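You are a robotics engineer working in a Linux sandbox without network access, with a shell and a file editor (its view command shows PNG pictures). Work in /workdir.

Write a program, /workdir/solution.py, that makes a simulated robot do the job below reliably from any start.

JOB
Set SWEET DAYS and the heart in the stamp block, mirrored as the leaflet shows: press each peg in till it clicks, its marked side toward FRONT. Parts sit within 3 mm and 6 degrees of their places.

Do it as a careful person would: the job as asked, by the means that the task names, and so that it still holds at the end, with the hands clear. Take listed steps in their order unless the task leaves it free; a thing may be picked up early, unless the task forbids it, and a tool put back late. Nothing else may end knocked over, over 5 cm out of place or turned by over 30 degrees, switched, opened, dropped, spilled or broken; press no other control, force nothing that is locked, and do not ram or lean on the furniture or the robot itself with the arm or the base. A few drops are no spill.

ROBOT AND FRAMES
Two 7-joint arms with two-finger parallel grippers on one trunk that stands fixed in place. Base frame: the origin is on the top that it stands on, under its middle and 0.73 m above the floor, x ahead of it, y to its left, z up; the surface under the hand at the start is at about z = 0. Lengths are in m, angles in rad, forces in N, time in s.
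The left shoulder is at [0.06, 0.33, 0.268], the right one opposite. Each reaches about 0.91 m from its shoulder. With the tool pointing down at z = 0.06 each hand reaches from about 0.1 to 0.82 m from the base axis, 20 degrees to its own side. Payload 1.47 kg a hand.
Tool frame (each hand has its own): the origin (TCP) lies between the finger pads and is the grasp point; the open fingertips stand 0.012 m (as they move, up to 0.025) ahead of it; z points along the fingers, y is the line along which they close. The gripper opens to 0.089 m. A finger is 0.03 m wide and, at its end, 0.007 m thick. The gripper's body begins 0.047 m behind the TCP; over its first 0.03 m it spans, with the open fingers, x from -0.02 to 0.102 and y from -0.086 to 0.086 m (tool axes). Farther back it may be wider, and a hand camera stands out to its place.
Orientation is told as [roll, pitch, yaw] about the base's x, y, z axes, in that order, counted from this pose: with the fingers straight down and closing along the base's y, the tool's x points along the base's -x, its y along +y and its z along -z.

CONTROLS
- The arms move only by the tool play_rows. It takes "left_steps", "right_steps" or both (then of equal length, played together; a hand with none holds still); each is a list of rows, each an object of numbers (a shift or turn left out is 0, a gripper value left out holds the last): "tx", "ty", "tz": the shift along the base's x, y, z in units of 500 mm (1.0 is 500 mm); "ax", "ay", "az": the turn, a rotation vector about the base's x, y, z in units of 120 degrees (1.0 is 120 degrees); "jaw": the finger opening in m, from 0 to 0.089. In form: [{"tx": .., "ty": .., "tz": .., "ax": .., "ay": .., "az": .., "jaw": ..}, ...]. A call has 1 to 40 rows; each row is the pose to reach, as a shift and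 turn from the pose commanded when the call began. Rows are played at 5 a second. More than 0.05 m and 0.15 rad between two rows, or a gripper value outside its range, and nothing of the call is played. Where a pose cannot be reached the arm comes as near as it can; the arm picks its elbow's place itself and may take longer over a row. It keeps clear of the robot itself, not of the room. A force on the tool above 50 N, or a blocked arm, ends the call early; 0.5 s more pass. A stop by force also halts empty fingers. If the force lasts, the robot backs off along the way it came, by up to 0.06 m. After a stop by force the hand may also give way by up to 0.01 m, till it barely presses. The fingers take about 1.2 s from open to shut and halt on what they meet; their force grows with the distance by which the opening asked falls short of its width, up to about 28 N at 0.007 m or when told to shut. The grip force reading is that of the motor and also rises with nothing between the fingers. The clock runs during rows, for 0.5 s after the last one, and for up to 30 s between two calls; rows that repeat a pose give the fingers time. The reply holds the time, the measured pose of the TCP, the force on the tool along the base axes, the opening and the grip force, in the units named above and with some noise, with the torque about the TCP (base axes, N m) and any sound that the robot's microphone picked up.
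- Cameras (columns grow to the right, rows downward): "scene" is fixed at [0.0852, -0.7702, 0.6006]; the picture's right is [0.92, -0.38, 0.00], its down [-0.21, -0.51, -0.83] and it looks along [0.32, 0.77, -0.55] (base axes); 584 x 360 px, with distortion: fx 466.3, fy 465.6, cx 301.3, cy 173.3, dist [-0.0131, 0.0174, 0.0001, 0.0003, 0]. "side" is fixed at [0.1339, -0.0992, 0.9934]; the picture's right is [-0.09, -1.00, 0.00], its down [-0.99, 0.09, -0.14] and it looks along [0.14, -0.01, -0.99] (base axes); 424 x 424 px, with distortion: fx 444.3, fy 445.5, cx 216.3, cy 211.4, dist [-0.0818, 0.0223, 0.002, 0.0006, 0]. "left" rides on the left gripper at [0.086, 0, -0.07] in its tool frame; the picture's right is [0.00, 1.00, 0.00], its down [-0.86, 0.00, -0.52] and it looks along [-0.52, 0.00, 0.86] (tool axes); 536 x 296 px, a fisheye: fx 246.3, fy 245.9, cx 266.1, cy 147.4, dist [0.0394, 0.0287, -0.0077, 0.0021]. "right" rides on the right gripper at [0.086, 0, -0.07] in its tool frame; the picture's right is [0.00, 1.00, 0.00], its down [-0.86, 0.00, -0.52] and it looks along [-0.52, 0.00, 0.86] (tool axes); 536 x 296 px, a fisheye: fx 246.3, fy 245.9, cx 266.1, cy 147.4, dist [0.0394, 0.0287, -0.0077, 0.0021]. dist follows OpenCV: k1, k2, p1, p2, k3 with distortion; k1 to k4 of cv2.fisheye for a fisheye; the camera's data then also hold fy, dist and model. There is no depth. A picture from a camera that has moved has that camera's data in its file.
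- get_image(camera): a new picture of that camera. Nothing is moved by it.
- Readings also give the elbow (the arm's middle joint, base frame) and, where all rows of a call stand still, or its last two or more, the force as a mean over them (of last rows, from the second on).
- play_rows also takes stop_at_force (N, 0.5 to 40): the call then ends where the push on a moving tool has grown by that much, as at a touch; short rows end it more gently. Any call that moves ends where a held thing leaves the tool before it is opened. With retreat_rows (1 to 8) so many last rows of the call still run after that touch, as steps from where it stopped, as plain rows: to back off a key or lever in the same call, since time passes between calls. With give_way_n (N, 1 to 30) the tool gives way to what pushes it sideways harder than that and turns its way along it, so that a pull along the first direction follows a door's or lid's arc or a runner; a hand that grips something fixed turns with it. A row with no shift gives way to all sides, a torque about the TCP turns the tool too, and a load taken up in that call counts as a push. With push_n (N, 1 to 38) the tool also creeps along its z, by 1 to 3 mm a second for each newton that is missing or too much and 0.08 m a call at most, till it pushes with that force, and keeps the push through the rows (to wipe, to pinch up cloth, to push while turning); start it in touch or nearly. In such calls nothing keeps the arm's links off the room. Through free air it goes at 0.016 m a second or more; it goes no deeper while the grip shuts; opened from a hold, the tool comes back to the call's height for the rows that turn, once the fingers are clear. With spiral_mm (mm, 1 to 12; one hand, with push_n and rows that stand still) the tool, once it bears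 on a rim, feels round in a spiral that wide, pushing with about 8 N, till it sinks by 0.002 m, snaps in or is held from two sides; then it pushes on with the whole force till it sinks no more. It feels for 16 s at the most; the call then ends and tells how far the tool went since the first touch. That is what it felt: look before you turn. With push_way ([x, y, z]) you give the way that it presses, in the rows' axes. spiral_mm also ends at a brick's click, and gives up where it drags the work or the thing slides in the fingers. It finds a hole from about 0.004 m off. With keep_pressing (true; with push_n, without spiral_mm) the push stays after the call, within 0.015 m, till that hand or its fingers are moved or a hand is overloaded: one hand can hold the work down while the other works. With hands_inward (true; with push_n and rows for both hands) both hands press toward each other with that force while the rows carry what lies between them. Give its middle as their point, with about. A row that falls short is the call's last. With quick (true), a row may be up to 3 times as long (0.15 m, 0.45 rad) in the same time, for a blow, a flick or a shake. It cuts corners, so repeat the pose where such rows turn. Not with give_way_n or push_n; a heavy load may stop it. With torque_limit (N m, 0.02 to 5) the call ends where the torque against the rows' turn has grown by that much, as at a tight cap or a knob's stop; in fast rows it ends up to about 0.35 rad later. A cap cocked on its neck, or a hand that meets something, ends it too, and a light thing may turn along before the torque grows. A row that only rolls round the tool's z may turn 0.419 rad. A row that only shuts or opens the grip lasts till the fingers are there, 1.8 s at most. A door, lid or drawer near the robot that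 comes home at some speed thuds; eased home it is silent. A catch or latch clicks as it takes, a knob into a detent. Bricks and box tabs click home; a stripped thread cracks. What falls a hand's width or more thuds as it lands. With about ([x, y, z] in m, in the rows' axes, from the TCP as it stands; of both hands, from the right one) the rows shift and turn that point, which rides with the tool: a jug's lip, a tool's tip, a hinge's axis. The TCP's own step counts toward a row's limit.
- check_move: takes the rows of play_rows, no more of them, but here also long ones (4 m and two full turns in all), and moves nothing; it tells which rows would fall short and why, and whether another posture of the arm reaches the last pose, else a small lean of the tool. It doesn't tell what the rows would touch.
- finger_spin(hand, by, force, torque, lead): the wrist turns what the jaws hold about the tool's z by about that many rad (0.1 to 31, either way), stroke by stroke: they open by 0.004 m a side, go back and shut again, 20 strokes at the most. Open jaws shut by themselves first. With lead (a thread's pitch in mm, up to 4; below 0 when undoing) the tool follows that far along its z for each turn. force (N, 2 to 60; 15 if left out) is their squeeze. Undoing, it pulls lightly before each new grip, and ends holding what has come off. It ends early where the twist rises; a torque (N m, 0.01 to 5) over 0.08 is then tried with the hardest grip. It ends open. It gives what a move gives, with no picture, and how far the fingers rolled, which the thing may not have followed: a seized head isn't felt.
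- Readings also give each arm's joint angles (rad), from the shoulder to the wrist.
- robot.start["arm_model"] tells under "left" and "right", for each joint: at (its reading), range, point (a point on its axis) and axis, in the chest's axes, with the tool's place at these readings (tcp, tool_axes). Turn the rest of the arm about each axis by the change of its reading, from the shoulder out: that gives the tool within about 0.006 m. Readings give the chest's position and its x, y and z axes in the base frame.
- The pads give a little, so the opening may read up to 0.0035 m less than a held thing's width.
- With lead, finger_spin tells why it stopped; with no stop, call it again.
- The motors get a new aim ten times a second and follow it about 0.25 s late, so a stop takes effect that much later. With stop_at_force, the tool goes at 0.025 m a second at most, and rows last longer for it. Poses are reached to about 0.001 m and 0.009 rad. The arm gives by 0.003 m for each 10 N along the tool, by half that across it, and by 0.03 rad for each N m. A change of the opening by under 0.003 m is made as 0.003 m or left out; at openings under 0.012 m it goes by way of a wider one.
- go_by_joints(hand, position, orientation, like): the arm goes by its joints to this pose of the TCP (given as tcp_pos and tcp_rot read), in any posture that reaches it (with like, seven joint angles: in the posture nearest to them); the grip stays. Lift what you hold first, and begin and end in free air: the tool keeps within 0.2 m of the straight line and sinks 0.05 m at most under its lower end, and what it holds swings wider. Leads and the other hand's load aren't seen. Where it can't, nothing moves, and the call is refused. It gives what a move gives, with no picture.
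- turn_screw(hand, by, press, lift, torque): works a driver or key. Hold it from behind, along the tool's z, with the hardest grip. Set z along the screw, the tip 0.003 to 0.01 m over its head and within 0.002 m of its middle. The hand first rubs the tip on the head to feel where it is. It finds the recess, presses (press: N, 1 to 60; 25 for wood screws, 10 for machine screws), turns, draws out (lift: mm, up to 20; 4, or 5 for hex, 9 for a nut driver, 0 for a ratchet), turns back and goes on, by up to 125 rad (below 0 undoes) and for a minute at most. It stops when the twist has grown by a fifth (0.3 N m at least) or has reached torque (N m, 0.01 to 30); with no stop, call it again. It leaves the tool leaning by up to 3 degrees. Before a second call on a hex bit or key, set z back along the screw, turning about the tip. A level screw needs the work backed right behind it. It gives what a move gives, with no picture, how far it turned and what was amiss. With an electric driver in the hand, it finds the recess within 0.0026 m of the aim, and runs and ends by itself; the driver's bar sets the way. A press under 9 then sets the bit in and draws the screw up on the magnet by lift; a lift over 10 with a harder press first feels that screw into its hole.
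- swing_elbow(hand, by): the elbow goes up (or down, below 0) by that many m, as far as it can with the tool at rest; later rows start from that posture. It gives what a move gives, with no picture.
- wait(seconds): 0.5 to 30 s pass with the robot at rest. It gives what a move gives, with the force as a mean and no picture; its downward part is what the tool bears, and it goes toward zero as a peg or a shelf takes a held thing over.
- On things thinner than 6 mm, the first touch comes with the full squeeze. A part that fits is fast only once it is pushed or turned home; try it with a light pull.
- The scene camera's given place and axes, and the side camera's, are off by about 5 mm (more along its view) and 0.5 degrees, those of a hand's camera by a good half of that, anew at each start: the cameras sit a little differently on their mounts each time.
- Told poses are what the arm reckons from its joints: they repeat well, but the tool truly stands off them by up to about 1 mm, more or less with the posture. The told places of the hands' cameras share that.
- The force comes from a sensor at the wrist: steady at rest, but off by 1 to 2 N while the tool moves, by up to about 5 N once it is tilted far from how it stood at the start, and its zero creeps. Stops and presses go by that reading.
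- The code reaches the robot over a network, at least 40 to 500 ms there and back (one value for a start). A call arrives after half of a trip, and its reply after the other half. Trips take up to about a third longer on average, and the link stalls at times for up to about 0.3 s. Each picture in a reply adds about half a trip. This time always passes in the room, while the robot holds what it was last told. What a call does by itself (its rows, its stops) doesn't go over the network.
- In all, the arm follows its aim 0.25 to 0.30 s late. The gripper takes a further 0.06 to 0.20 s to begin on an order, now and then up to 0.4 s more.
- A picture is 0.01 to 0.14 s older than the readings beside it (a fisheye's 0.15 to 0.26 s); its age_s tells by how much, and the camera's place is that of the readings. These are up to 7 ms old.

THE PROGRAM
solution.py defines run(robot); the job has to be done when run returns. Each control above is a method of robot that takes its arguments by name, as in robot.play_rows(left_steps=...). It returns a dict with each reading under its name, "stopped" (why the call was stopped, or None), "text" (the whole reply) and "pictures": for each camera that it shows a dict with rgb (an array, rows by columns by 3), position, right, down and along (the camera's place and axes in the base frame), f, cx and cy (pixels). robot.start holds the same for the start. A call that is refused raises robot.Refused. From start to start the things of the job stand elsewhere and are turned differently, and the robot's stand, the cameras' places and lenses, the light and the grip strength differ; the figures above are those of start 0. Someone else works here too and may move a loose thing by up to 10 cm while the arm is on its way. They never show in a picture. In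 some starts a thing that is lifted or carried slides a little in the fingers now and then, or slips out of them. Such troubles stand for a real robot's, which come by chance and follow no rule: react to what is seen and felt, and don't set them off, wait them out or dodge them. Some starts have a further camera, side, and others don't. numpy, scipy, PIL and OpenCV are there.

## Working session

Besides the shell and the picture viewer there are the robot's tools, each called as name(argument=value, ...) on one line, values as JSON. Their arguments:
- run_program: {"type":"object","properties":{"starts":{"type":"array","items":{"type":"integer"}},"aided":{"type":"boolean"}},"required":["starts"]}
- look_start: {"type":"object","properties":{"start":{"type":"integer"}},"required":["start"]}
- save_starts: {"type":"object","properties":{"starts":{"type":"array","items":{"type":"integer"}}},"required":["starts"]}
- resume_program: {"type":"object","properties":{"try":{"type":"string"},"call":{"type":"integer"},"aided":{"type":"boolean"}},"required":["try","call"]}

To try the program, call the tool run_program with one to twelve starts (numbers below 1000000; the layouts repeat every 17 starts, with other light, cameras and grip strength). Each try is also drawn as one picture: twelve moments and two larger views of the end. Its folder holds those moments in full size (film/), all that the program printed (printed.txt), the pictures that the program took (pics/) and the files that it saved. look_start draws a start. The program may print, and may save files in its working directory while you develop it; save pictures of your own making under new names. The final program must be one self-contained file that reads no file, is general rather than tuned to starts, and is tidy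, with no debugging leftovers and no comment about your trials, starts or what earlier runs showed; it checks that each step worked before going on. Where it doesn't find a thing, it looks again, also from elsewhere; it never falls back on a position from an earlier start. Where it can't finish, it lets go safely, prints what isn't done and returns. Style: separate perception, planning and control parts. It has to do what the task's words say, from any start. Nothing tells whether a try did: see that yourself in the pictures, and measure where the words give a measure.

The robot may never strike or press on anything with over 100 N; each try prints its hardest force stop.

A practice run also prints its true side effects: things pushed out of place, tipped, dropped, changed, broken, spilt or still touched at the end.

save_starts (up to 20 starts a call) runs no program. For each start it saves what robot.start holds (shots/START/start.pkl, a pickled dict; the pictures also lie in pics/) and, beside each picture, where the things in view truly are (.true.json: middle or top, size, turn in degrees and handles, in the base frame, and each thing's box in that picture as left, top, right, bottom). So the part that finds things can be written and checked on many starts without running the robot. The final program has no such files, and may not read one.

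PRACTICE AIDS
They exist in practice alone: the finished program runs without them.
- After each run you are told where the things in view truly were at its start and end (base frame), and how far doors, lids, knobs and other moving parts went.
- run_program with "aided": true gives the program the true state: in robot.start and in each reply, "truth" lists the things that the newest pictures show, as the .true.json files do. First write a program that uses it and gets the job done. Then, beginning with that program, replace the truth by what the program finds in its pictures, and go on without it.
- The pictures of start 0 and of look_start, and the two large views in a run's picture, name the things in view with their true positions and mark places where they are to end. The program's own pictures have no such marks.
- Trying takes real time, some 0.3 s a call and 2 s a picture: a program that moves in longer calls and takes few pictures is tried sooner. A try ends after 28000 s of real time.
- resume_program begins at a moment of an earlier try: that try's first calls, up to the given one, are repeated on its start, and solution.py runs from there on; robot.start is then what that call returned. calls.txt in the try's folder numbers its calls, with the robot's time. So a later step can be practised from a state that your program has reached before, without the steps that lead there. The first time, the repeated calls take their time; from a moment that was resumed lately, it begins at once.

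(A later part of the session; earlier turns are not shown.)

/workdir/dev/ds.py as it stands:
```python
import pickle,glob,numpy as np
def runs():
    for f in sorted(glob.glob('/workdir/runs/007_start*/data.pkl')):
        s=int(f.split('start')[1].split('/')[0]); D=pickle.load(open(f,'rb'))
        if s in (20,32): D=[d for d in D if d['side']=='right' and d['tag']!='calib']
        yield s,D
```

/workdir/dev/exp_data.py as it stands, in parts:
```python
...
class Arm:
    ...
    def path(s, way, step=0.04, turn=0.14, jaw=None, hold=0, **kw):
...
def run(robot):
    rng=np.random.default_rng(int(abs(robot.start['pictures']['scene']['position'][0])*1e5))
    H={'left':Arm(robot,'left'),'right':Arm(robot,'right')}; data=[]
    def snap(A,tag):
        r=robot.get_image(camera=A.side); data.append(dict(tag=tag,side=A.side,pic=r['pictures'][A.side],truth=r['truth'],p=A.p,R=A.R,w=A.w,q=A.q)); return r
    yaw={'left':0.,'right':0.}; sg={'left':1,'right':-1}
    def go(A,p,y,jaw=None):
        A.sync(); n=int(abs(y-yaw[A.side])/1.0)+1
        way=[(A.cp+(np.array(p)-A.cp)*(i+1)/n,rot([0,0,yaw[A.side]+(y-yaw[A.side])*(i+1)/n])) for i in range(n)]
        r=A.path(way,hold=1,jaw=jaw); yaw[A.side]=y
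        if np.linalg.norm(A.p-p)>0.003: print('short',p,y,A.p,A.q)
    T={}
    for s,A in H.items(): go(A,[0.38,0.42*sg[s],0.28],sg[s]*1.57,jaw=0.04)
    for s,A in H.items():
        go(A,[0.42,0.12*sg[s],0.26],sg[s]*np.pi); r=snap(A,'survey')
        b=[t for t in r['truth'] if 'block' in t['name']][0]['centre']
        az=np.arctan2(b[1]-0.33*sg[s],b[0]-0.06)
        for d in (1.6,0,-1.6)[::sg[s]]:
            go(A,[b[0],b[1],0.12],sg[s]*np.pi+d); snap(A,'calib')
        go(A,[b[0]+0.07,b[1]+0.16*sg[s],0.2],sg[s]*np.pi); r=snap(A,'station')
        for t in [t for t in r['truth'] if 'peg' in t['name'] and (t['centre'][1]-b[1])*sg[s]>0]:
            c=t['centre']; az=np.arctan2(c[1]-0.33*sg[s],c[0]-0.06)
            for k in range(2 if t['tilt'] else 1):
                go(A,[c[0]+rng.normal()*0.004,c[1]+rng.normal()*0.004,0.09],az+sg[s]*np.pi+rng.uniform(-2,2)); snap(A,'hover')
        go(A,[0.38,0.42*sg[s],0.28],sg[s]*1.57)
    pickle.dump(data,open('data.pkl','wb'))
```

View /tmp/a.png

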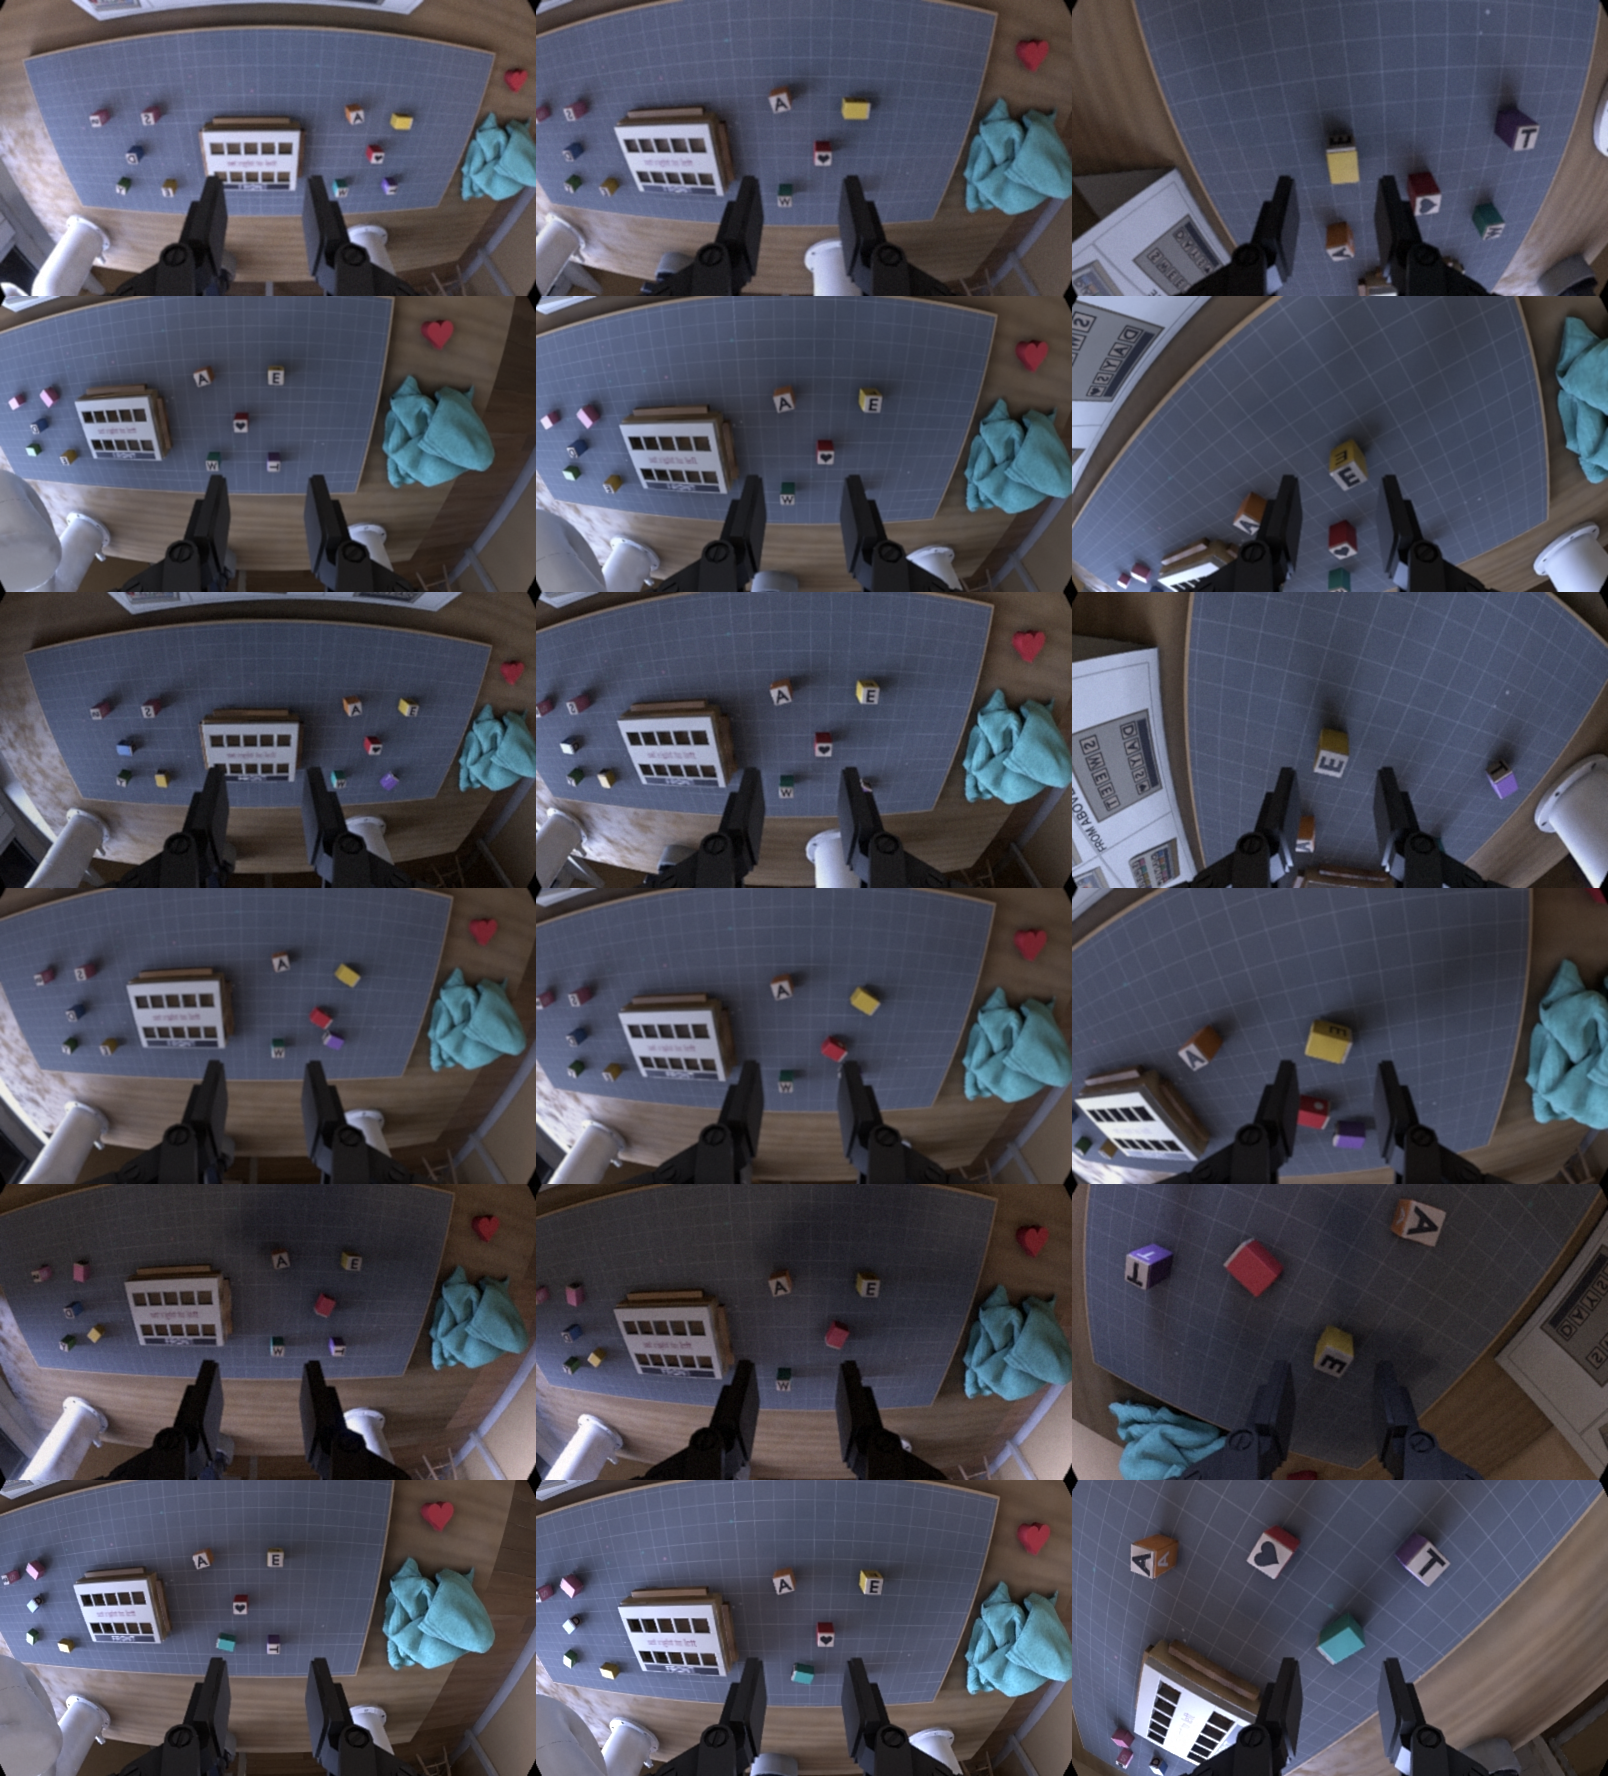

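```bash
mkdir -p /workdir/src; cd /workdir; cat > src/p1_head.py <<'EOF'
"""Set the letter pegs of the SWEET DAYS stamp in their block.

The file has four parts: what is known about the kit and the hands, perception,
planning and control. Lengths are in m, angles in rad, poses in the base frame.
"""
from dataclasses import dataclass, field, replace
from functools import lru_cache
from itertools import product

import cv2
import numpy as np
from scipy.optimize import least_squares
from scipy.spatial.transform import Rotation

MM = 1e-3
UP = np.array([0.0, 0.0, 1.0])

# --------------------------------------------------------------------------
# The kit and the hands
# --------------------------------------------------------------------------
# Block frame: x away from FRONT, y to the left as seen from FRONT, z up from
# the top face. Peg frame: x away from the marked side, z toward the letter.
# Rectangles are (x from, x to, y from, y to).

MAT_Z = 18 * MM
BLOCK_Z = 47 * MM
SOCKET_DEPTH = 9 * MM
SOCKET_HALF = 9.5 * MM
PLATE = np.array([-48, 48, -61, 61]) * MM
FRONT_STRIP = np.array([-46, -34.5, -53, 53]) * MM
BLOCK_BASE = np.array([-53, 53, -67, 67]) * MM
FENCE = np.array([-61, 61, -75, 75]) * MM
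FENCE_HEIGHT = 10 * MM
BOARD = np.array([-140, 180, -380, 380]) * MM
PEG_HALF = np.array([9, 9, 13.5]) * MM

# The leaflet's steps: the far row, then the front row, each from right to left.
LETTERS = ["S", "W", "E", "E", "T", "D", "A", "Y", "S", "heart"]
SOCKETS = np.array([(x, 22.2 * k, 0) for x in (23, -23) for k in range(-2, 3)]) * MM

FINGERTIP = 25 * MM
FINGER_HALF = 16 * MM


# --------------------------------------------------------------------------
# Geometry
# --------------------------------------------------------------------------

@dataclass
class Pose:
    """A place and the axes (as columns) of a frame."""
    p: np.ndarray
    axes: np.ndarray

    def to_world(self, points):
        return np.asarray(points) @ self.axes.T + self.p

    def to_local(self, points):
        return (np.asarray(points) - self.p) @ self.axes

    def __matmul__(self, other):
        return Pose(self.to_world(other.p), self.axes @ other.axes)

    def inverse(self):
        return Pose(-self.p @ self.axes, self.axes.T)

    def shifted(self, by):
        return Pose(self.p + by, self.axes)

    def at_height(self, z):
        return Pose(np.array([self.p[0], self.p[1], z]), self.axes)


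def turn(axes, angles):
    """The rotation matrix for turns about the named fixed axes, in order."""
    return Rotation.from_euler(axes, angles).as_matrix()


def bearing(vector):
    return np.arctan2(vector[1], vector[0])


def wrap(angle):
    return (angle + np.pi) % (2 * np.pi) - np.pi


def flat_pose(x, y, z, yaw):
    return Pose(np.array([x, y, z]), turn("z", yaw))


def box_corners(low, high):
    return np.array(list(product(*zip(low, high))), float)


def inside(rectangle, points, margin=0.0):
    x, y = points[..., 0], points[..., 1]
    return ((x > rectangle[0] - margin) & (x < rectangle[1] + margin)
            & (y > rectangle[2] - margin) & (y < rectangle[3] + margin))


def socket_rectangle(index):
    return np.repeat(SOCKETS[index, :2], 2) + SOCKET_HALF * np.array([-1, 1, -1, 1])
EOF
cat > src/p2_view.py <<'EOF'


# --------------------------------------------------------------------------
# Perception: pictures
# --------------------------------------------------------------------------

class View:
    """A fisheye picture of a hand camera, with where it was taken from."""

    def __init__(self, picture, tool, opening, mount):
        self.rgb = np.asarray(picture["rgb"], np.float32)
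        self.told = Pose(np.asarray(picture["position"], float),
                         np.array([picture[k] for k in ("right", "down", "along")], float).T)
        self.focal = np.array([picture["f"], picture["fy"]])
        self.centre = np.array([picture["cx"], picture["cy"]])
        self.dist = np.asarray(picture["dist"], float)
        self.tool = tool
        self.set_mount(mount)
        self.hidden = self.rgb.max(axis=2) < 0
        for side in (-1, 1):
            for low, high in (((-17, -1, -14), (17, 14, 27)), ((-16, 2, -60), (16, 26, 2)),
                              ((-10, 10, -60), (10, 55, -12))):
                finger = box_corners(low, high) * MM + [0, opening / 2, 0]
                self.hide(tool.to_world(finger * [1, side, 1]))

    def set_mount(self, mount):
        """Correct the told place of the camera by a shift and a turn in its own axes."""
        self.camera = self.told @ Pose(mount[:3], Rotation.from_rotvec(mount[3:]).as_matrix())

    def project(self, points):
        local = self.camera.to_local(points)
        radius = np.hypot(local[..., 0], local[..., 1]) + 1e-12
        angle = np.arctan2(radius, local[..., 2])
        bent = angle * np.polyval([*self.dist[::-1], 1.0], angle ** 2)
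        return local[..., :2] * (bent / radius)[..., None] * self.focal + self.centre

    def outline(self, corners):
        """The pixels that a convex body covers."""
        mask = np.zeros(self.rgb.shape[:2], np.uint8)
        between = (corners[:, None] + corners[None]).reshape(-1, 3) / 2
        cv2.fillConvexPoly(mask, cv2.convexHull(self.project(between).round().astype(np.int32)), 1)
        return mask > 0

    def hide(self, corners):
        self.hidden |= self.outline(corners)

    def shows(self, points):
        return sample(1 - self.hidden.astype(np.float32), self.project(points), outside=0) > 0.5

    def patch(self, points, image=None):
        return sample(self.rgb if image is None else image, self.project(points))


def sample(image, pixels, outside=None):
    """Interpolate an image at an array of (column, row) places."""
    count = pixels[..., 0].size
    places = np.zeros((-(-count // 1024) * 1024, 2), np.float32)
    places[:count] = pixels.reshape(-1, 2)
    border = cv2.BORDER_REPLICATE if outside is None else cv2.BORDER_CONSTANT
    values = cv2.remap(image, places.reshape(-1, 1024, 2), None, cv2.INTER_LINEAR,
                       borderMode=border, borderValue=outside or 0)
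    values = values.reshape(len(places), -1)[:count]
    return values.reshape(pixels.shape[:-1] + image.shape[2:])


def plane_grid(rectangle, step, z=0.0):
    """Points on a level rectangle; rows run along x and columns along y."""
    x, y = (np.arange(rectangle[k], rectangle[k + 1] + step / 2, step) for k in (0, 2))
    return np.stack(np.broadcast_arrays(x[:, None], y[None], z), axis=-1)


def blur(image, sigma):
    return cv2.GaussianBlur(image, (0, 0), sigma)


# --------------------------------------------------------------------------
# Perception: the block
# --------------------------------------------------------------------------

def find_block(view):
    """The best match of the block's top in a picture, as (pose, match in 0..1)."""
    step = 2 * MM
    grid = plane_grid((0.0, 0.8, -0.6, 0.6), step, BLOCK_Z)
    seen = view.shows(grid)
    light = np.log(view.patch(grid).mean(axis=2) + 10)
    light = blur(np.where(seen, light, np.median(light[seen])).astype(np.float32), 1.0)
    window = plane_grid((-0.084, 0.084, -0.084, 0.084), step)
    best = (None, 0.0)
    for yaw in np.radians(np.arange(0, 360, 4)):
        local = flat_pose(0, 0, 0, yaw).to_local(window)
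        pattern = np.where(inside(PLATE, local), 1.0, 0.2)
        for dark in [FRONT_STRIP] + [socket_rectangle(k) for k in range(len(SOCKETS))]:
            pattern[inside(dark, local)] = -0.3
        match = cv2.matchTemplate(light, blur(pattern.astype(np.float32), 1.0), cv2.TM_CCOEFF_NORMED)
        row, column = np.unravel_index(match.argmax(), match.shape)
        if match[row, column] > best[1]:
            middle = grid[row + len(window) // 2, column + len(window) // 2]
            best = (flat_pose(*middle, yaw), float(match[row, column]))
    return best


def block_edges(camera, empty):
    """Points where the white top borders on something darker, and the way to the dark.

    camera is in the block's frame. Rims are left out where their wall is in view."""
    points, ways = [], []
    shapes = [(FRONT_STRIP, -1, False), (PLATE, 1, True)]
    shapes += [(socket_rectangle(k), -1, True) for k in empty]
    for rectangle, outward, has_wall in shapes:
        for k, bound in enumerate(rectangle):
            across, along = k // 2, 1 - k // 2
            way = np.eye(3)[across] * outward * (1 if k % 2 else -1)
            if has_wall and (camera[across] - bound) * way[across] > -4 * MM:
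                continue
            start, end = rectangle[2 * along:2 * along + 2]
            for place in np.arange(start + 3 * MM, end - 2.5 * MM, 3 * MM):
                points.append(np.eye(3)[across] * bound + np.eye(3)[along] * place)
                ways.append(way)
    return np.array(points), np.array(ways)


def measure_edges(view, block, empty, reach):
    """Find the block's edges within reach of where they are expected.

    Gives the model's points, the pixels found for them and the edges' normals in the picture."""
    points, ways = block_edges(block.to_local(view.camera.p), empty)
    offsets = np.linspace(-reach, reach, 41)
    probes = block.to_world(points[:, None] + offsets[:, None] * ways[:, None])
    light = blur(view.rgb.mean(axis=2), 0.6)
    profile = view.patch(probes, light)
    fall = cv2.GaussianBlur(-np.gradient(profile, axis=1), (9, 1), 1.5)
    peak = fall.argmax(axis=1)
    rows = np.arange(len(points))
    good = ((peak > 1) & (peak < len(offsets) - 2) & view.shows(probes).all(axis=1)
            & (profile[:, :20].max(axis=1) > 1.25 * profile[:, 21:].min(axis=1)))
    weight = np.maximum(fall - 0.6 * fall[rows, peak][:, None], 0) + 1e-9
    found = block.to_world(points + ways * (weight @ offsets / weight.sum(axis=1))[:, None])
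    pixels = view.project(found)
    along = view.project(found + np.cross(UP, ways) @ block.axes.T * MM) - pixels
    normals = along[:, ::-1] * [1, -1] / np.linalg.norm(along, axis=1, keepdims=True)
    darker = view.project(found + ways @ block.axes.T * MM) - pixels
    normals *= np.sign((normals * darker).sum(axis=1, keepdims=True))
    return points[good], pixels[good], normals[good]


def fit_block(views, block, empty, mount, mount_is_free):
    """Refine the block's pose, and if asked the camera's mount, on the block's edges.

    Gives (pose, mount, the number of edge points that agree with them)."""
    spread = np.r_[3 * MM, 3 * MM, 0.03, 0.5, [3 * MM] * 3, [0.006] * 3]
    first = np.r_[block.p[:2], bearing(block.axes[:, 0]), 0.0, mount]
    change = np.zeros(10 if mount_is_free else 4)

    def unpack(change):
        values = first + spread * np.pad(change, (0, len(first) - len(change)))
        for view in views:
            view.set_mount(values[4:])
        return flat_pose(values[0], values[1], BLOCK_Z, values[2]), values[3], values[4:]

    def misses(change, edges):
        pose, glow, _ = unpack(change)
        errors = [((view.project(pose.to_world(points)) - pixels) * normals).sum(axis=1) + glow
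                  for view, (points, pixels, normals) in zip(views, edges)]
        return np.concatenate(errors + [0.5 * change])

    for reach in (7, 5, 3, 2, 1.6) if mount_is_free else (3, 2, 1.6):
        pose = unpack(change)[0]
        edges = [measure_edges(view, pose, empty, reach * MM) for view in views]
        fit = least_squares(misses, change, args=(edges,), loss="cauchy", f_scale=0.3 * reach)
        change = fit.x
    pose, _, mount = unpack(change)
    return pose, mount, int((np.abs(fit.fun[:-len(change)]) < 0.8).sum())
EOF
cat > dev/ld.py <<'EOF'
import glob,sys,types
def build():
    return ''.join(open(f).read() for f in sorted(glob.glob('/workdir/src/p*.py')))
S=types.ModuleType('S'); sys.modules['S']=S; exec(compile(build(),'sol','exec'),S.__dict__)
def view(d,mount=None):
    import numpy as np
    return S.View(d['pic'],S.Pose(d['p'],d['R']),d['w'],np.zeros(6) if mount is None else mount)
EOF
cat > dev/t_block.py <<'EOF'
import sys,time,pickle; sys.path.insert(0,'/workdir/dev')
from ds import *; from ld import *
np.set_printoptions(precision=1,suppress=True,linewidth=200)
M={}
for s,D in runs():
    for side in ('left','right'):
        E=[d for d in D if d['side']==side]
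        if not E: continue
        b=np.array([t for t in E[0]['truth'] if 'block' in t['name']][0]['centre'])
        t0=time.time(); pose,m=S.find_block(view(E[0])); t1=time.time()
        V=[view(d) for d in E if d['tag']=='calib']
        if not V: print(s,side,round(m,2),(pose.p-b)[:2]*1000); continue
        p2,mount,n=S.fit_block(V,pose,range(10),np.zeros(6),True)
        singles=[S.fit_block([v],p2,range(10),mount,False) for v in V]
        print(s,side,round(m,2),(pose.p-b)[:2]*1000,round(np.degrees(S.bearing(pose.axes[:,0]))),'|',(p2.p-b)[:2]*1000,np.degrees(S.bearing(p2.axes[:,0])).round(2),mount[:3]*1000,np.degrees(mount[3:]),n,np.array([(x[0].p-p2.p)[:2]*1000 for x in singles]).ravel(),'%.1f %.1f'%(t1-t0,time.time()-t1))
        M[s,side]=mount,p2.p,p2.axes
pickle.dump(M,open('/workdir/dev/mounts.pkl','wb'))
EOF
python3 dev/t_block.py
```

```text
17 left 0.71 [0. 6.] 0 | [-1.  -0.6] 0.0 [ 0.7 -0.2  2.4] [-0.2  0.   0. ] 545 [-0.  -0.1  0.2 -0.  -0.   0.1] 0.3 0.2
17 right 0.68 [2. 0.] 0 | [ 0.2 -0.5] 0.23 [0.7 0.2 7.3] [-0.   0.1  0.1] 554 [-0.   0.   0.2  0.1  0.  -0.1] 0.3 0.2
18 left 0.75 [-2. -2.] 0 | [-0.5 -0.8] -0.0 [-0.9 -1.2  5.5] [ 0.1 -0.1 -0.1] 557 [-0.  -0.1  0.2  0.  -0.   0.1] 0.3 0.2
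18 right 0.7 [2. 6.] 0 | [ 0.5 -0.1] -0.2 [ 2.2  0.  11.1] [-0.  0. -0.] 544 [ 0.   0.2  0.3 -0.2 -0.  -0. ] 0.3 0.2
20 right 0.77 [-2.  0.]
21 left 0.75 [2. 2.] 0 | [0.3 0.9] -0.19 [1.3 2.7 7.4] [ 0.1 -0.2 -0. ] 611 [ 0.  -0.   0.   0.1 -0.  -0.1] 0.3 0.2
21 right 0.74 [2. 4.] 0 | [0.4 1. ] -0.24 [ 2.5 -0.1  9.1] [-0.2  0.   0.1] 559 [-0.1 -0.   0.2  0.2  0.  -0.2] 0.3 0.2
23 left 0.71 [4. 4.] 0 | [0.3 0.6] 10.37 [-15.5   3.8   5.9] [-0.1  5.4 -8.8] 606 [-0.  -0.   0.1 -0.  -0.   0.1] 0.3 0.3
23 right 0.7 [0. 2.] 0 | [-0.8  0.3] 0.11 [1.1 0.2 3.7] [-0.1 -0.   0.1] 543 [-0.1  0.4  0.5 -0.1 -0.1 -0.2] 0.3 0.2
24 left 0.73 [0. 2.] 0 | [-0.2  0.1] -0.74 [ 0.3 -2.3  8.3] [-0.5 -0.   0.9] 546 [ 0.  -0.2  0.1  0.2 -0.1  0. ] 0.3 0.2
24 right 0.73 [ 0. -2.] 0 | [-1.  -0.2] -0.1 [-1.1 -1.2  7.4] [-0.3 -0.   0. ] 562 [-0.1  0.1  0.2  0.1 -0.  -0.1] 0.3 0.2
26 left 0.75 [2. 0.] 0 | [ 0.  -0.6] 0.33 [ 1.4 -0.1  5.5] [-0.2 -0.2 -0.1] 593 [ 0.  -0.1  0.1  0.  -0.   0.1] 0.3 0.2
26 right 0.76 [4. 2.] 0 | [0.5 0.7] -0.25 [1. 1. 3.] [-0.3 -0.  -0.1] 571 [-0.1  0.3  0.4 -0.1 -0.1 -0.2] 0.3 0.2
27 left 0.71 [ 0. -2.] 0 | [0.6 0.4] 0.08 [-2.2  1.5 12.3] [0.1 0.  0. ] 604 [ 0.  -0.2  0.2  0.1 -0.1  0.1] 0.3 0.2
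27 right 0.75 [2. 4.] 0 | [0.1 1.9] -0.14 [2.1 0.7 5. ] [ 0.2  0.1 -0. ] 575 [ 0.   0.2  0.2 -0.2 -0.1  0. ] 0.3 0.2
29 left 0.65 [2. 0.] 0 | [-0.2  0.3] -0.18 [ 0.   0.9 12.1] [-0.3 -0.1 -0.1] 578 [-0.  -0.1  0.2  0.  -0.   0.2] 0.3 0.2
29 right 0.67 [0. 4.] 0 | [-0.7  0.2] -0.4 [ 2.4 -0.5  8.1] [-0.2  0.1 -0. ] 561 [-0.   0.   0.2  0.   0.  -0. ] 0.3 0.2
31 left 0.73 [2. 2.] 0 | [-0.3 -0.2] -0.28 [-0.8  1.  -1.3] [-0.2  0.3  0.1] 576 [-0.  -0.2  0.3  0.2 -0.1  0.1] 0.3 0.2
31 right 0.77 [ 4. -4.] 0 | [ 0.9 -0.1] 0.31 [0.8 0.9 2.3] [-0.3 -0.1 -0.1] 602 [-0.   0.3  0.3 -0.1 -0.1 -0.1] 0.3 0.2
32 right 0.75 [ 2. -2.]
33 left 0.68 [4. 0.] 0 | [-0.   0.6] -0.2 [-2.  -0.1  5.4] [-0.4 -0.2 -0. ] 569 [ 0.  -0.3  0.4  0.3 -0.1 -0. ] 0.3 0.2
33 right 0.69 [ 4. -2.] 0 | [ 3.4 -3.1] -0.03 [ 3.5 -2.3  3.1] [-0.2 -0.1 -0. ] 349 [ 0.5  1.1  0.2 -0.1 -0.1 -2.3] 0.3 0.3
```

```bash
cd /workdir; ls; echo ------; cat src/p1_head.py; echo ------; cat src/p2_view.py
```

```text
dev
pics
runs
shots
solution.py
src
start0
------
"""Set the letter pegs of the SWEET DAYS stamp in their block.

The file has four parts: what is known about the kit and the hands, perception,
planning and control. Lengths are in m, angles in rad, poses in the base frame.
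"""
from dataclasses import dataclass, field, replace
from functools import lru_cache
from itertools import product

import cv2
import numpy as np
from scipy.optimize import least_squares
from scipy.spatial.transform import Rotation

MM = 1e-3
UP = np.array([0.0, 0.0, 1.0])

# --------------------------------------------------------------------------
# The kit and the hands
# --------------------------------------------------------------------------
# Block frame: x away from FRONT, y to the left as seen from FRONT, z up from
# the top face. Peg frame: x away from the marked side, z toward the letter.
# Rectangles are (x from, x to, y from, y to).

MAT_Z = 18 * MM
BLOCK_Z = 47 * MM
SOCKET_DEPTH = 9 * MM
SOCKET_HALF = 9.5 * MM
PLATE = np.array([-48, 48, -61, 61]) * MM
FRONT_STRIP = np.array([-46, -34.5, -53, 53]) * MM
BLOCK_BASE = np.array([-53, 53, -67, 67]) * MM
FENCE = np.array([-61, 61, -75, 75]) * MM
FENCE_HEIGHT = 10 * MM
BOARD = np.array([-140, 180, -380, 380]) * MM
PEG_HALF = np.array([9, 9, 13.5]) * MM

# The leaflet's steps: the far row, then the front row, each from right to left.
LETTERS = ["S", "W", "E", "E", "T", "D", "A", "Y", "S", "heart"]
SOCKETS = np.array([(x, 22.2 * k, 0) for x in (23, -23) for k in range(-2, 3)]) * MM

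FINGERTIP = 25 * MM
FINGER_HALF = 16 * MM


# --------------------------------------------------------------------------
# Geometry
# --------------------------------------------------------------------------

@dataclass
class Pose:
    """A place and the axes (as columns) of a frame."""
    p: np.ndarray
    axes: np.ndarray

    def to_world(self, points):
        return np.asarray(points) @ self.axes.T + self.p

    def to_local(self, points):
        return (np.asarray(points) - self.p) @ self.axes

    def __matmul__(self, other):
        return Pose(self.to_world(other.p), self.axes @ other.axes)

    def inverse(self):
        return Pose(-self.p @ self.axes, self.axes.T)

    def shifted(self, by):
        return Pose(self.p + by, self.axes)

    def at_height(self, z):
        return Pose(np.array([self.p[0], self.p[1], z]), self.axes)


def turn(axes, angles):
    """The rotation matrix for turns about the named fixed axes, in order."""
    return Rotation.from_euler(axes, angles).as_matrix()


def bearing(vector):
    return np.arctan2(vector[1], vector[0])


def wrap(angle):
    return (angle + np.pi) % (2 * np.pi) - np.pi


def flat_pose(x, y, z, yaw):
    return Pose(np.array([x, y, z]), turn("z", yaw))


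def box_corners(low, high):
    return np.array(list(product(*zip(low, high))), float)


def inside(rectangle, points, margin=0.0):
    x, y = points[..., 0], points[..., 1]
    return ((x > rectangle[0] - margin) & (x < rectangle[1] + margin)
            & (y > rectangle[2] - margin) & (y < rectangle[3] + margin))


def socket_rectangle(index):
    return np.repeat(SOCKETS[index, :2], 2) + SOCKET_HALF * np.array([-1, 1, -1, 1])
------


# --------------------------------------------------------------------------
# Perception: pictures
# --------------------------------------------------------------------------

class View:
    """A fisheye picture of a hand camera, with where it was taken from."""

    def __init__(self, picture, tool, opening, mount):
        self.rgb = np.asarray(picture["rgb"], np.float32)
        self.told = Pose(np.asarray(picture["position"], float),
                         np.array([picture[k] for k in ("right", "down", "along")], float).T)
        self.focal = np.array([picture["f"], picture["fy"]])
        self.centre = np.array([picture["cx"], picture["cy"]])
        self.dist = np.asarray(picture["dist"], float)
        self.tool = tool
        self.set_mount(mount)
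        self.hidden = self.rgb.max(axis=2) < 0
        for side in (-1, 1):
            for low, high in (((-17, -1, -14), (17, 14, 27)), ((-16, 2, -60), (16, 26, 2)),
                              ((-10, 10, -60), (10, 55, -12))):
                finger = box_corners(low, high) * MM + [0, opening / 2, 0]
                self.hide(tool.to_world(finger * [1, side, 1]))

    def set_mount(self, mount):
        """Correct the told place of the camera by a shift and a turn in its own axes."""
        self.camera = self.told @ Pose(mount[:3], Rotation.from_rotvec(mount[3:]).as_matrix())

    def project(self, points):
        local = self.camera.to_local(points)
        radius = np.hypot(local[..., 0], local[..., 1]) + 1e-12
        angle = np.arctan2(radius, local[..., 2])
        bent = angle * np.polyval([*self.dist[::-1], 1.0], angle ** 2)
        return local[..., :2] * (bent / radius)[..., None] * self.focal + self.centre

    def outline(self, corners):
        """The pixels that a convex body covers."""
        mask = np.zeros(self.rgb.shape[:2], np.uint8)
        between = (corners[:, None] + corners[None]).reshape(-1, 3) / 2
        cv2.fillConvexPoly(mask, cv2.convexHull(self.project(between).round().astype(np.int32)), 1)
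        return mask > 0

    def hide(self, corners):
        self.hidden |= self.outline(corners)

    def shows(self, points):
        return sample(1 - self.hidden.astype(np.float32), self.project(points), outside=0) > 0.5

    def patch(self, points, image=None):
        return sample(self.rgb if image is None else image, self.project(points))


def sample(image, pixels, outside=None):
    """Interpolate an image at an array of (column, row) places."""
    count = pixels[..., 0].size
    places = np.zeros((-(-count // 1024) * 1024, 2), np.float32)
    places[:count] = pixels.reshape(-1, 2)
    border = cv2.BORDER_REPLICATE if outside is None else cv2.BORDER_CONSTANT
    values = cv2.remap(image, places.reshape(-1, 1024, 2), None, cv2.INTER_LINEAR,
                       borderMode=border, borderValue=outside or 0)
    values = values.reshape(len(places), -1)[:count]
    return values.reshape(pixels.shape[:-1] + image.shape[2:])


def plane_grid(rectangle, step, z=0.0):
    """Points on a level rectangle; rows run along x and columns along y."""
    x, y = (np.arange(rectangle[k], rectangle[k + 1] + step / 2, step) for k in (0, 2))
    return np.stack(np.broadcast_arrays(x[:, None], y[None], z), axis=-1)


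def blur(image, sigma):
    return cv2.GaussianBlur(image, (0, 0), sigma)


# --------------------------------------------------------------------------
# Perception: the block
# --------------------------------------------------------------------------

def find_block(view):
    """The best match of the block's top in a picture, as (pose, match in 0..1)."""
    step = 2 * MM
    grid = plane_grid((0.0, 0.8, -0.6, 0.6), step, BLOCK_Z)
    seen = view.shows(grid)
    light = np.log(view.patch(grid).mean(axis=2) + 10)
    light = blur(np.where(seen, light, np.median(light[seen])).astype(np.float32), 1.0)
    window = plane_grid((-0.084, 0.084, -0.084, 0.084), step)
    best = (None, 0.0)
    for yaw in np.radians(np.arange(0, 360, 4)):
        local = flat_pose(0, 0, 0, yaw).to_local(window)
        pattern = np.where(inside(PLATE, local), 1.0, 0.2)
        for dark in [FRONT_STRIP] + [socket_rectangle(k) for k in range(len(SOCKETS))]:
            pattern[inside(dark, local)] = -0.3
        match = cv2.matchTemplate(light, blur(pattern.astype(np.float32), 1.0), cv2.TM_CCOEFF_NORMED)
        row, column = np.unravel_index(match.argmax(), match.shape)
        if match[row, column] > best[1]:
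            middle = grid[row + len(window) // 2, column + len(window) // 2]
            best = (flat_pose(*middle, yaw), float(match[row, column]))
    return best


def block_edges(camera, empty):
    """Points where the white top borders on something darker, and the way to the dark.

    camera is in the block's frame. Rims are left out where their wall is in view."""
    points, ways = [], []
    shapes = [(FRONT_STRIP, -1, False), (PLATE, 1, True)]
    shapes += [(socket_rectangle(k), -1, True) for k in empty]
    for rectangle, outward, has_wall in shapes:
        for k, bound in enumerate(rectangle):
            across, along = k // 2, 1 - k // 2
            way = np.eye(3)[across] * outward * (1 if k % 2 else -1)
            if has_wall and (camera[across] - bound) * way[across] > -4 * MM:
                continue
            start, end = rectangle[2 * along:2 * along + 2]
            for place in np.arange(start + 3 * MM, end - 2.5 * MM, 3 * MM):
                points.append(np.eye(3)[across] * bound + np.eye(3)[along] * place)
                ways.append(way)
    return np.array(points), np.array(ways)


def measure_edges(view, block, empty, reach):
    """Find the block's edges within reach of where they are expected.

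    Gives the model's points, the pixels found for them and the edges' normals in the picture."""
    points, ways = block_edges(block.to_local(view.camera.p), empty)
    offsets = np.linspace(-reach, reach, 41)
    probes = block.to_world(points[:, None] + offsets[:, None] * ways[:, None])
    light = blur(view.rgb.mean(axis=2), 0.6)
    profile = view.patch(probes, light)
    fall = cv2.GaussianBlur(-np.gradient(profile, axis=1), (9, 1), 1.5)
    peak = fall.argmax(axis=1)
    rows = np.arange(len(points))
    good = ((peak > 1) & (peak < len(offsets) - 2) & view.shows(probes).all(axis=1)
            & (profile[:, :20].max(axis=1) > 1.25 * profile[:, 21:].min(axis=1)))
    weight = np.maximum(fall - 0.6 * fall[rows, peak][:, None], 0) + 1e-9
    found = block.to_world(points + ways * (weight @ offsets / weight.sum(axis=1))[:, None])
    pixels = view.project(found)
    along = view.project(found + np.cross(UP, ways) @ block.axes.T * MM) - pixels
    normals = along[:, ::-1] * [1, -1] / np.linalg.norm(along, axis=1, keepdims=True)
    darker = view.project(found + ways @ block.axes.T * MM) - pixels
    normals *= np.sign((normals * darker).sum(axis=1, keepdims=True))
    return points[good], pixels[good], normals[good]


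def fit_block(views, block, empty, mount, mount_is_free):
    """Refine the block's pose, and if asked the camera's mount, on the block's edges.

    Gives (pose, mount, the number of edge points that agree with them)."""
    spread = np.r_[3 * MM, 3 * MM, 0.03, 0.5, [3 * MM] * 3, [0.006] * 3]
    first = np.r_[block.p[:2], bearing(block.axes[:, 0]), 0.0, mount]
    change = np.zeros(10 if mount_is_free else 4)

    def unpack(change):
        values = first + spread * np.pad(change, (0, len(first) - len(change)))
        for view in views:
            view.set_mount(values[4:])
        return flat_pose(values[0], values[1], BLOCK_Z, values[2]), values[3], values[4:]

    def misses(change, edges):
        pose, glow, _ = unpack(change)
        errors = [((view.project(pose.to_world(points)) - pixels) * normals).sum(axis=1) + glow
                  for view, (points, pixels, normals) in zip(views, edges)]
        return np.concatenate(errors + [0.5 * change])

    for reach in (7, 5, 3, 2, 1.6) if mount_is_free else (3, 2, 1.6):
        pose = unpack(change)[0]
        edges = [measure_edges(view, pose, empty, reach * MM) for view in views]
        fit = least_squares(misses, change, args=(edges,), loss="cauchy", f_scale=0.3 * reach)
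        change = fit.x
    pose, _, mount = unpack(change)
    return pose, mount, int((np.abs(fit.fun[:-len(change)]) < 0.8).sum())
```

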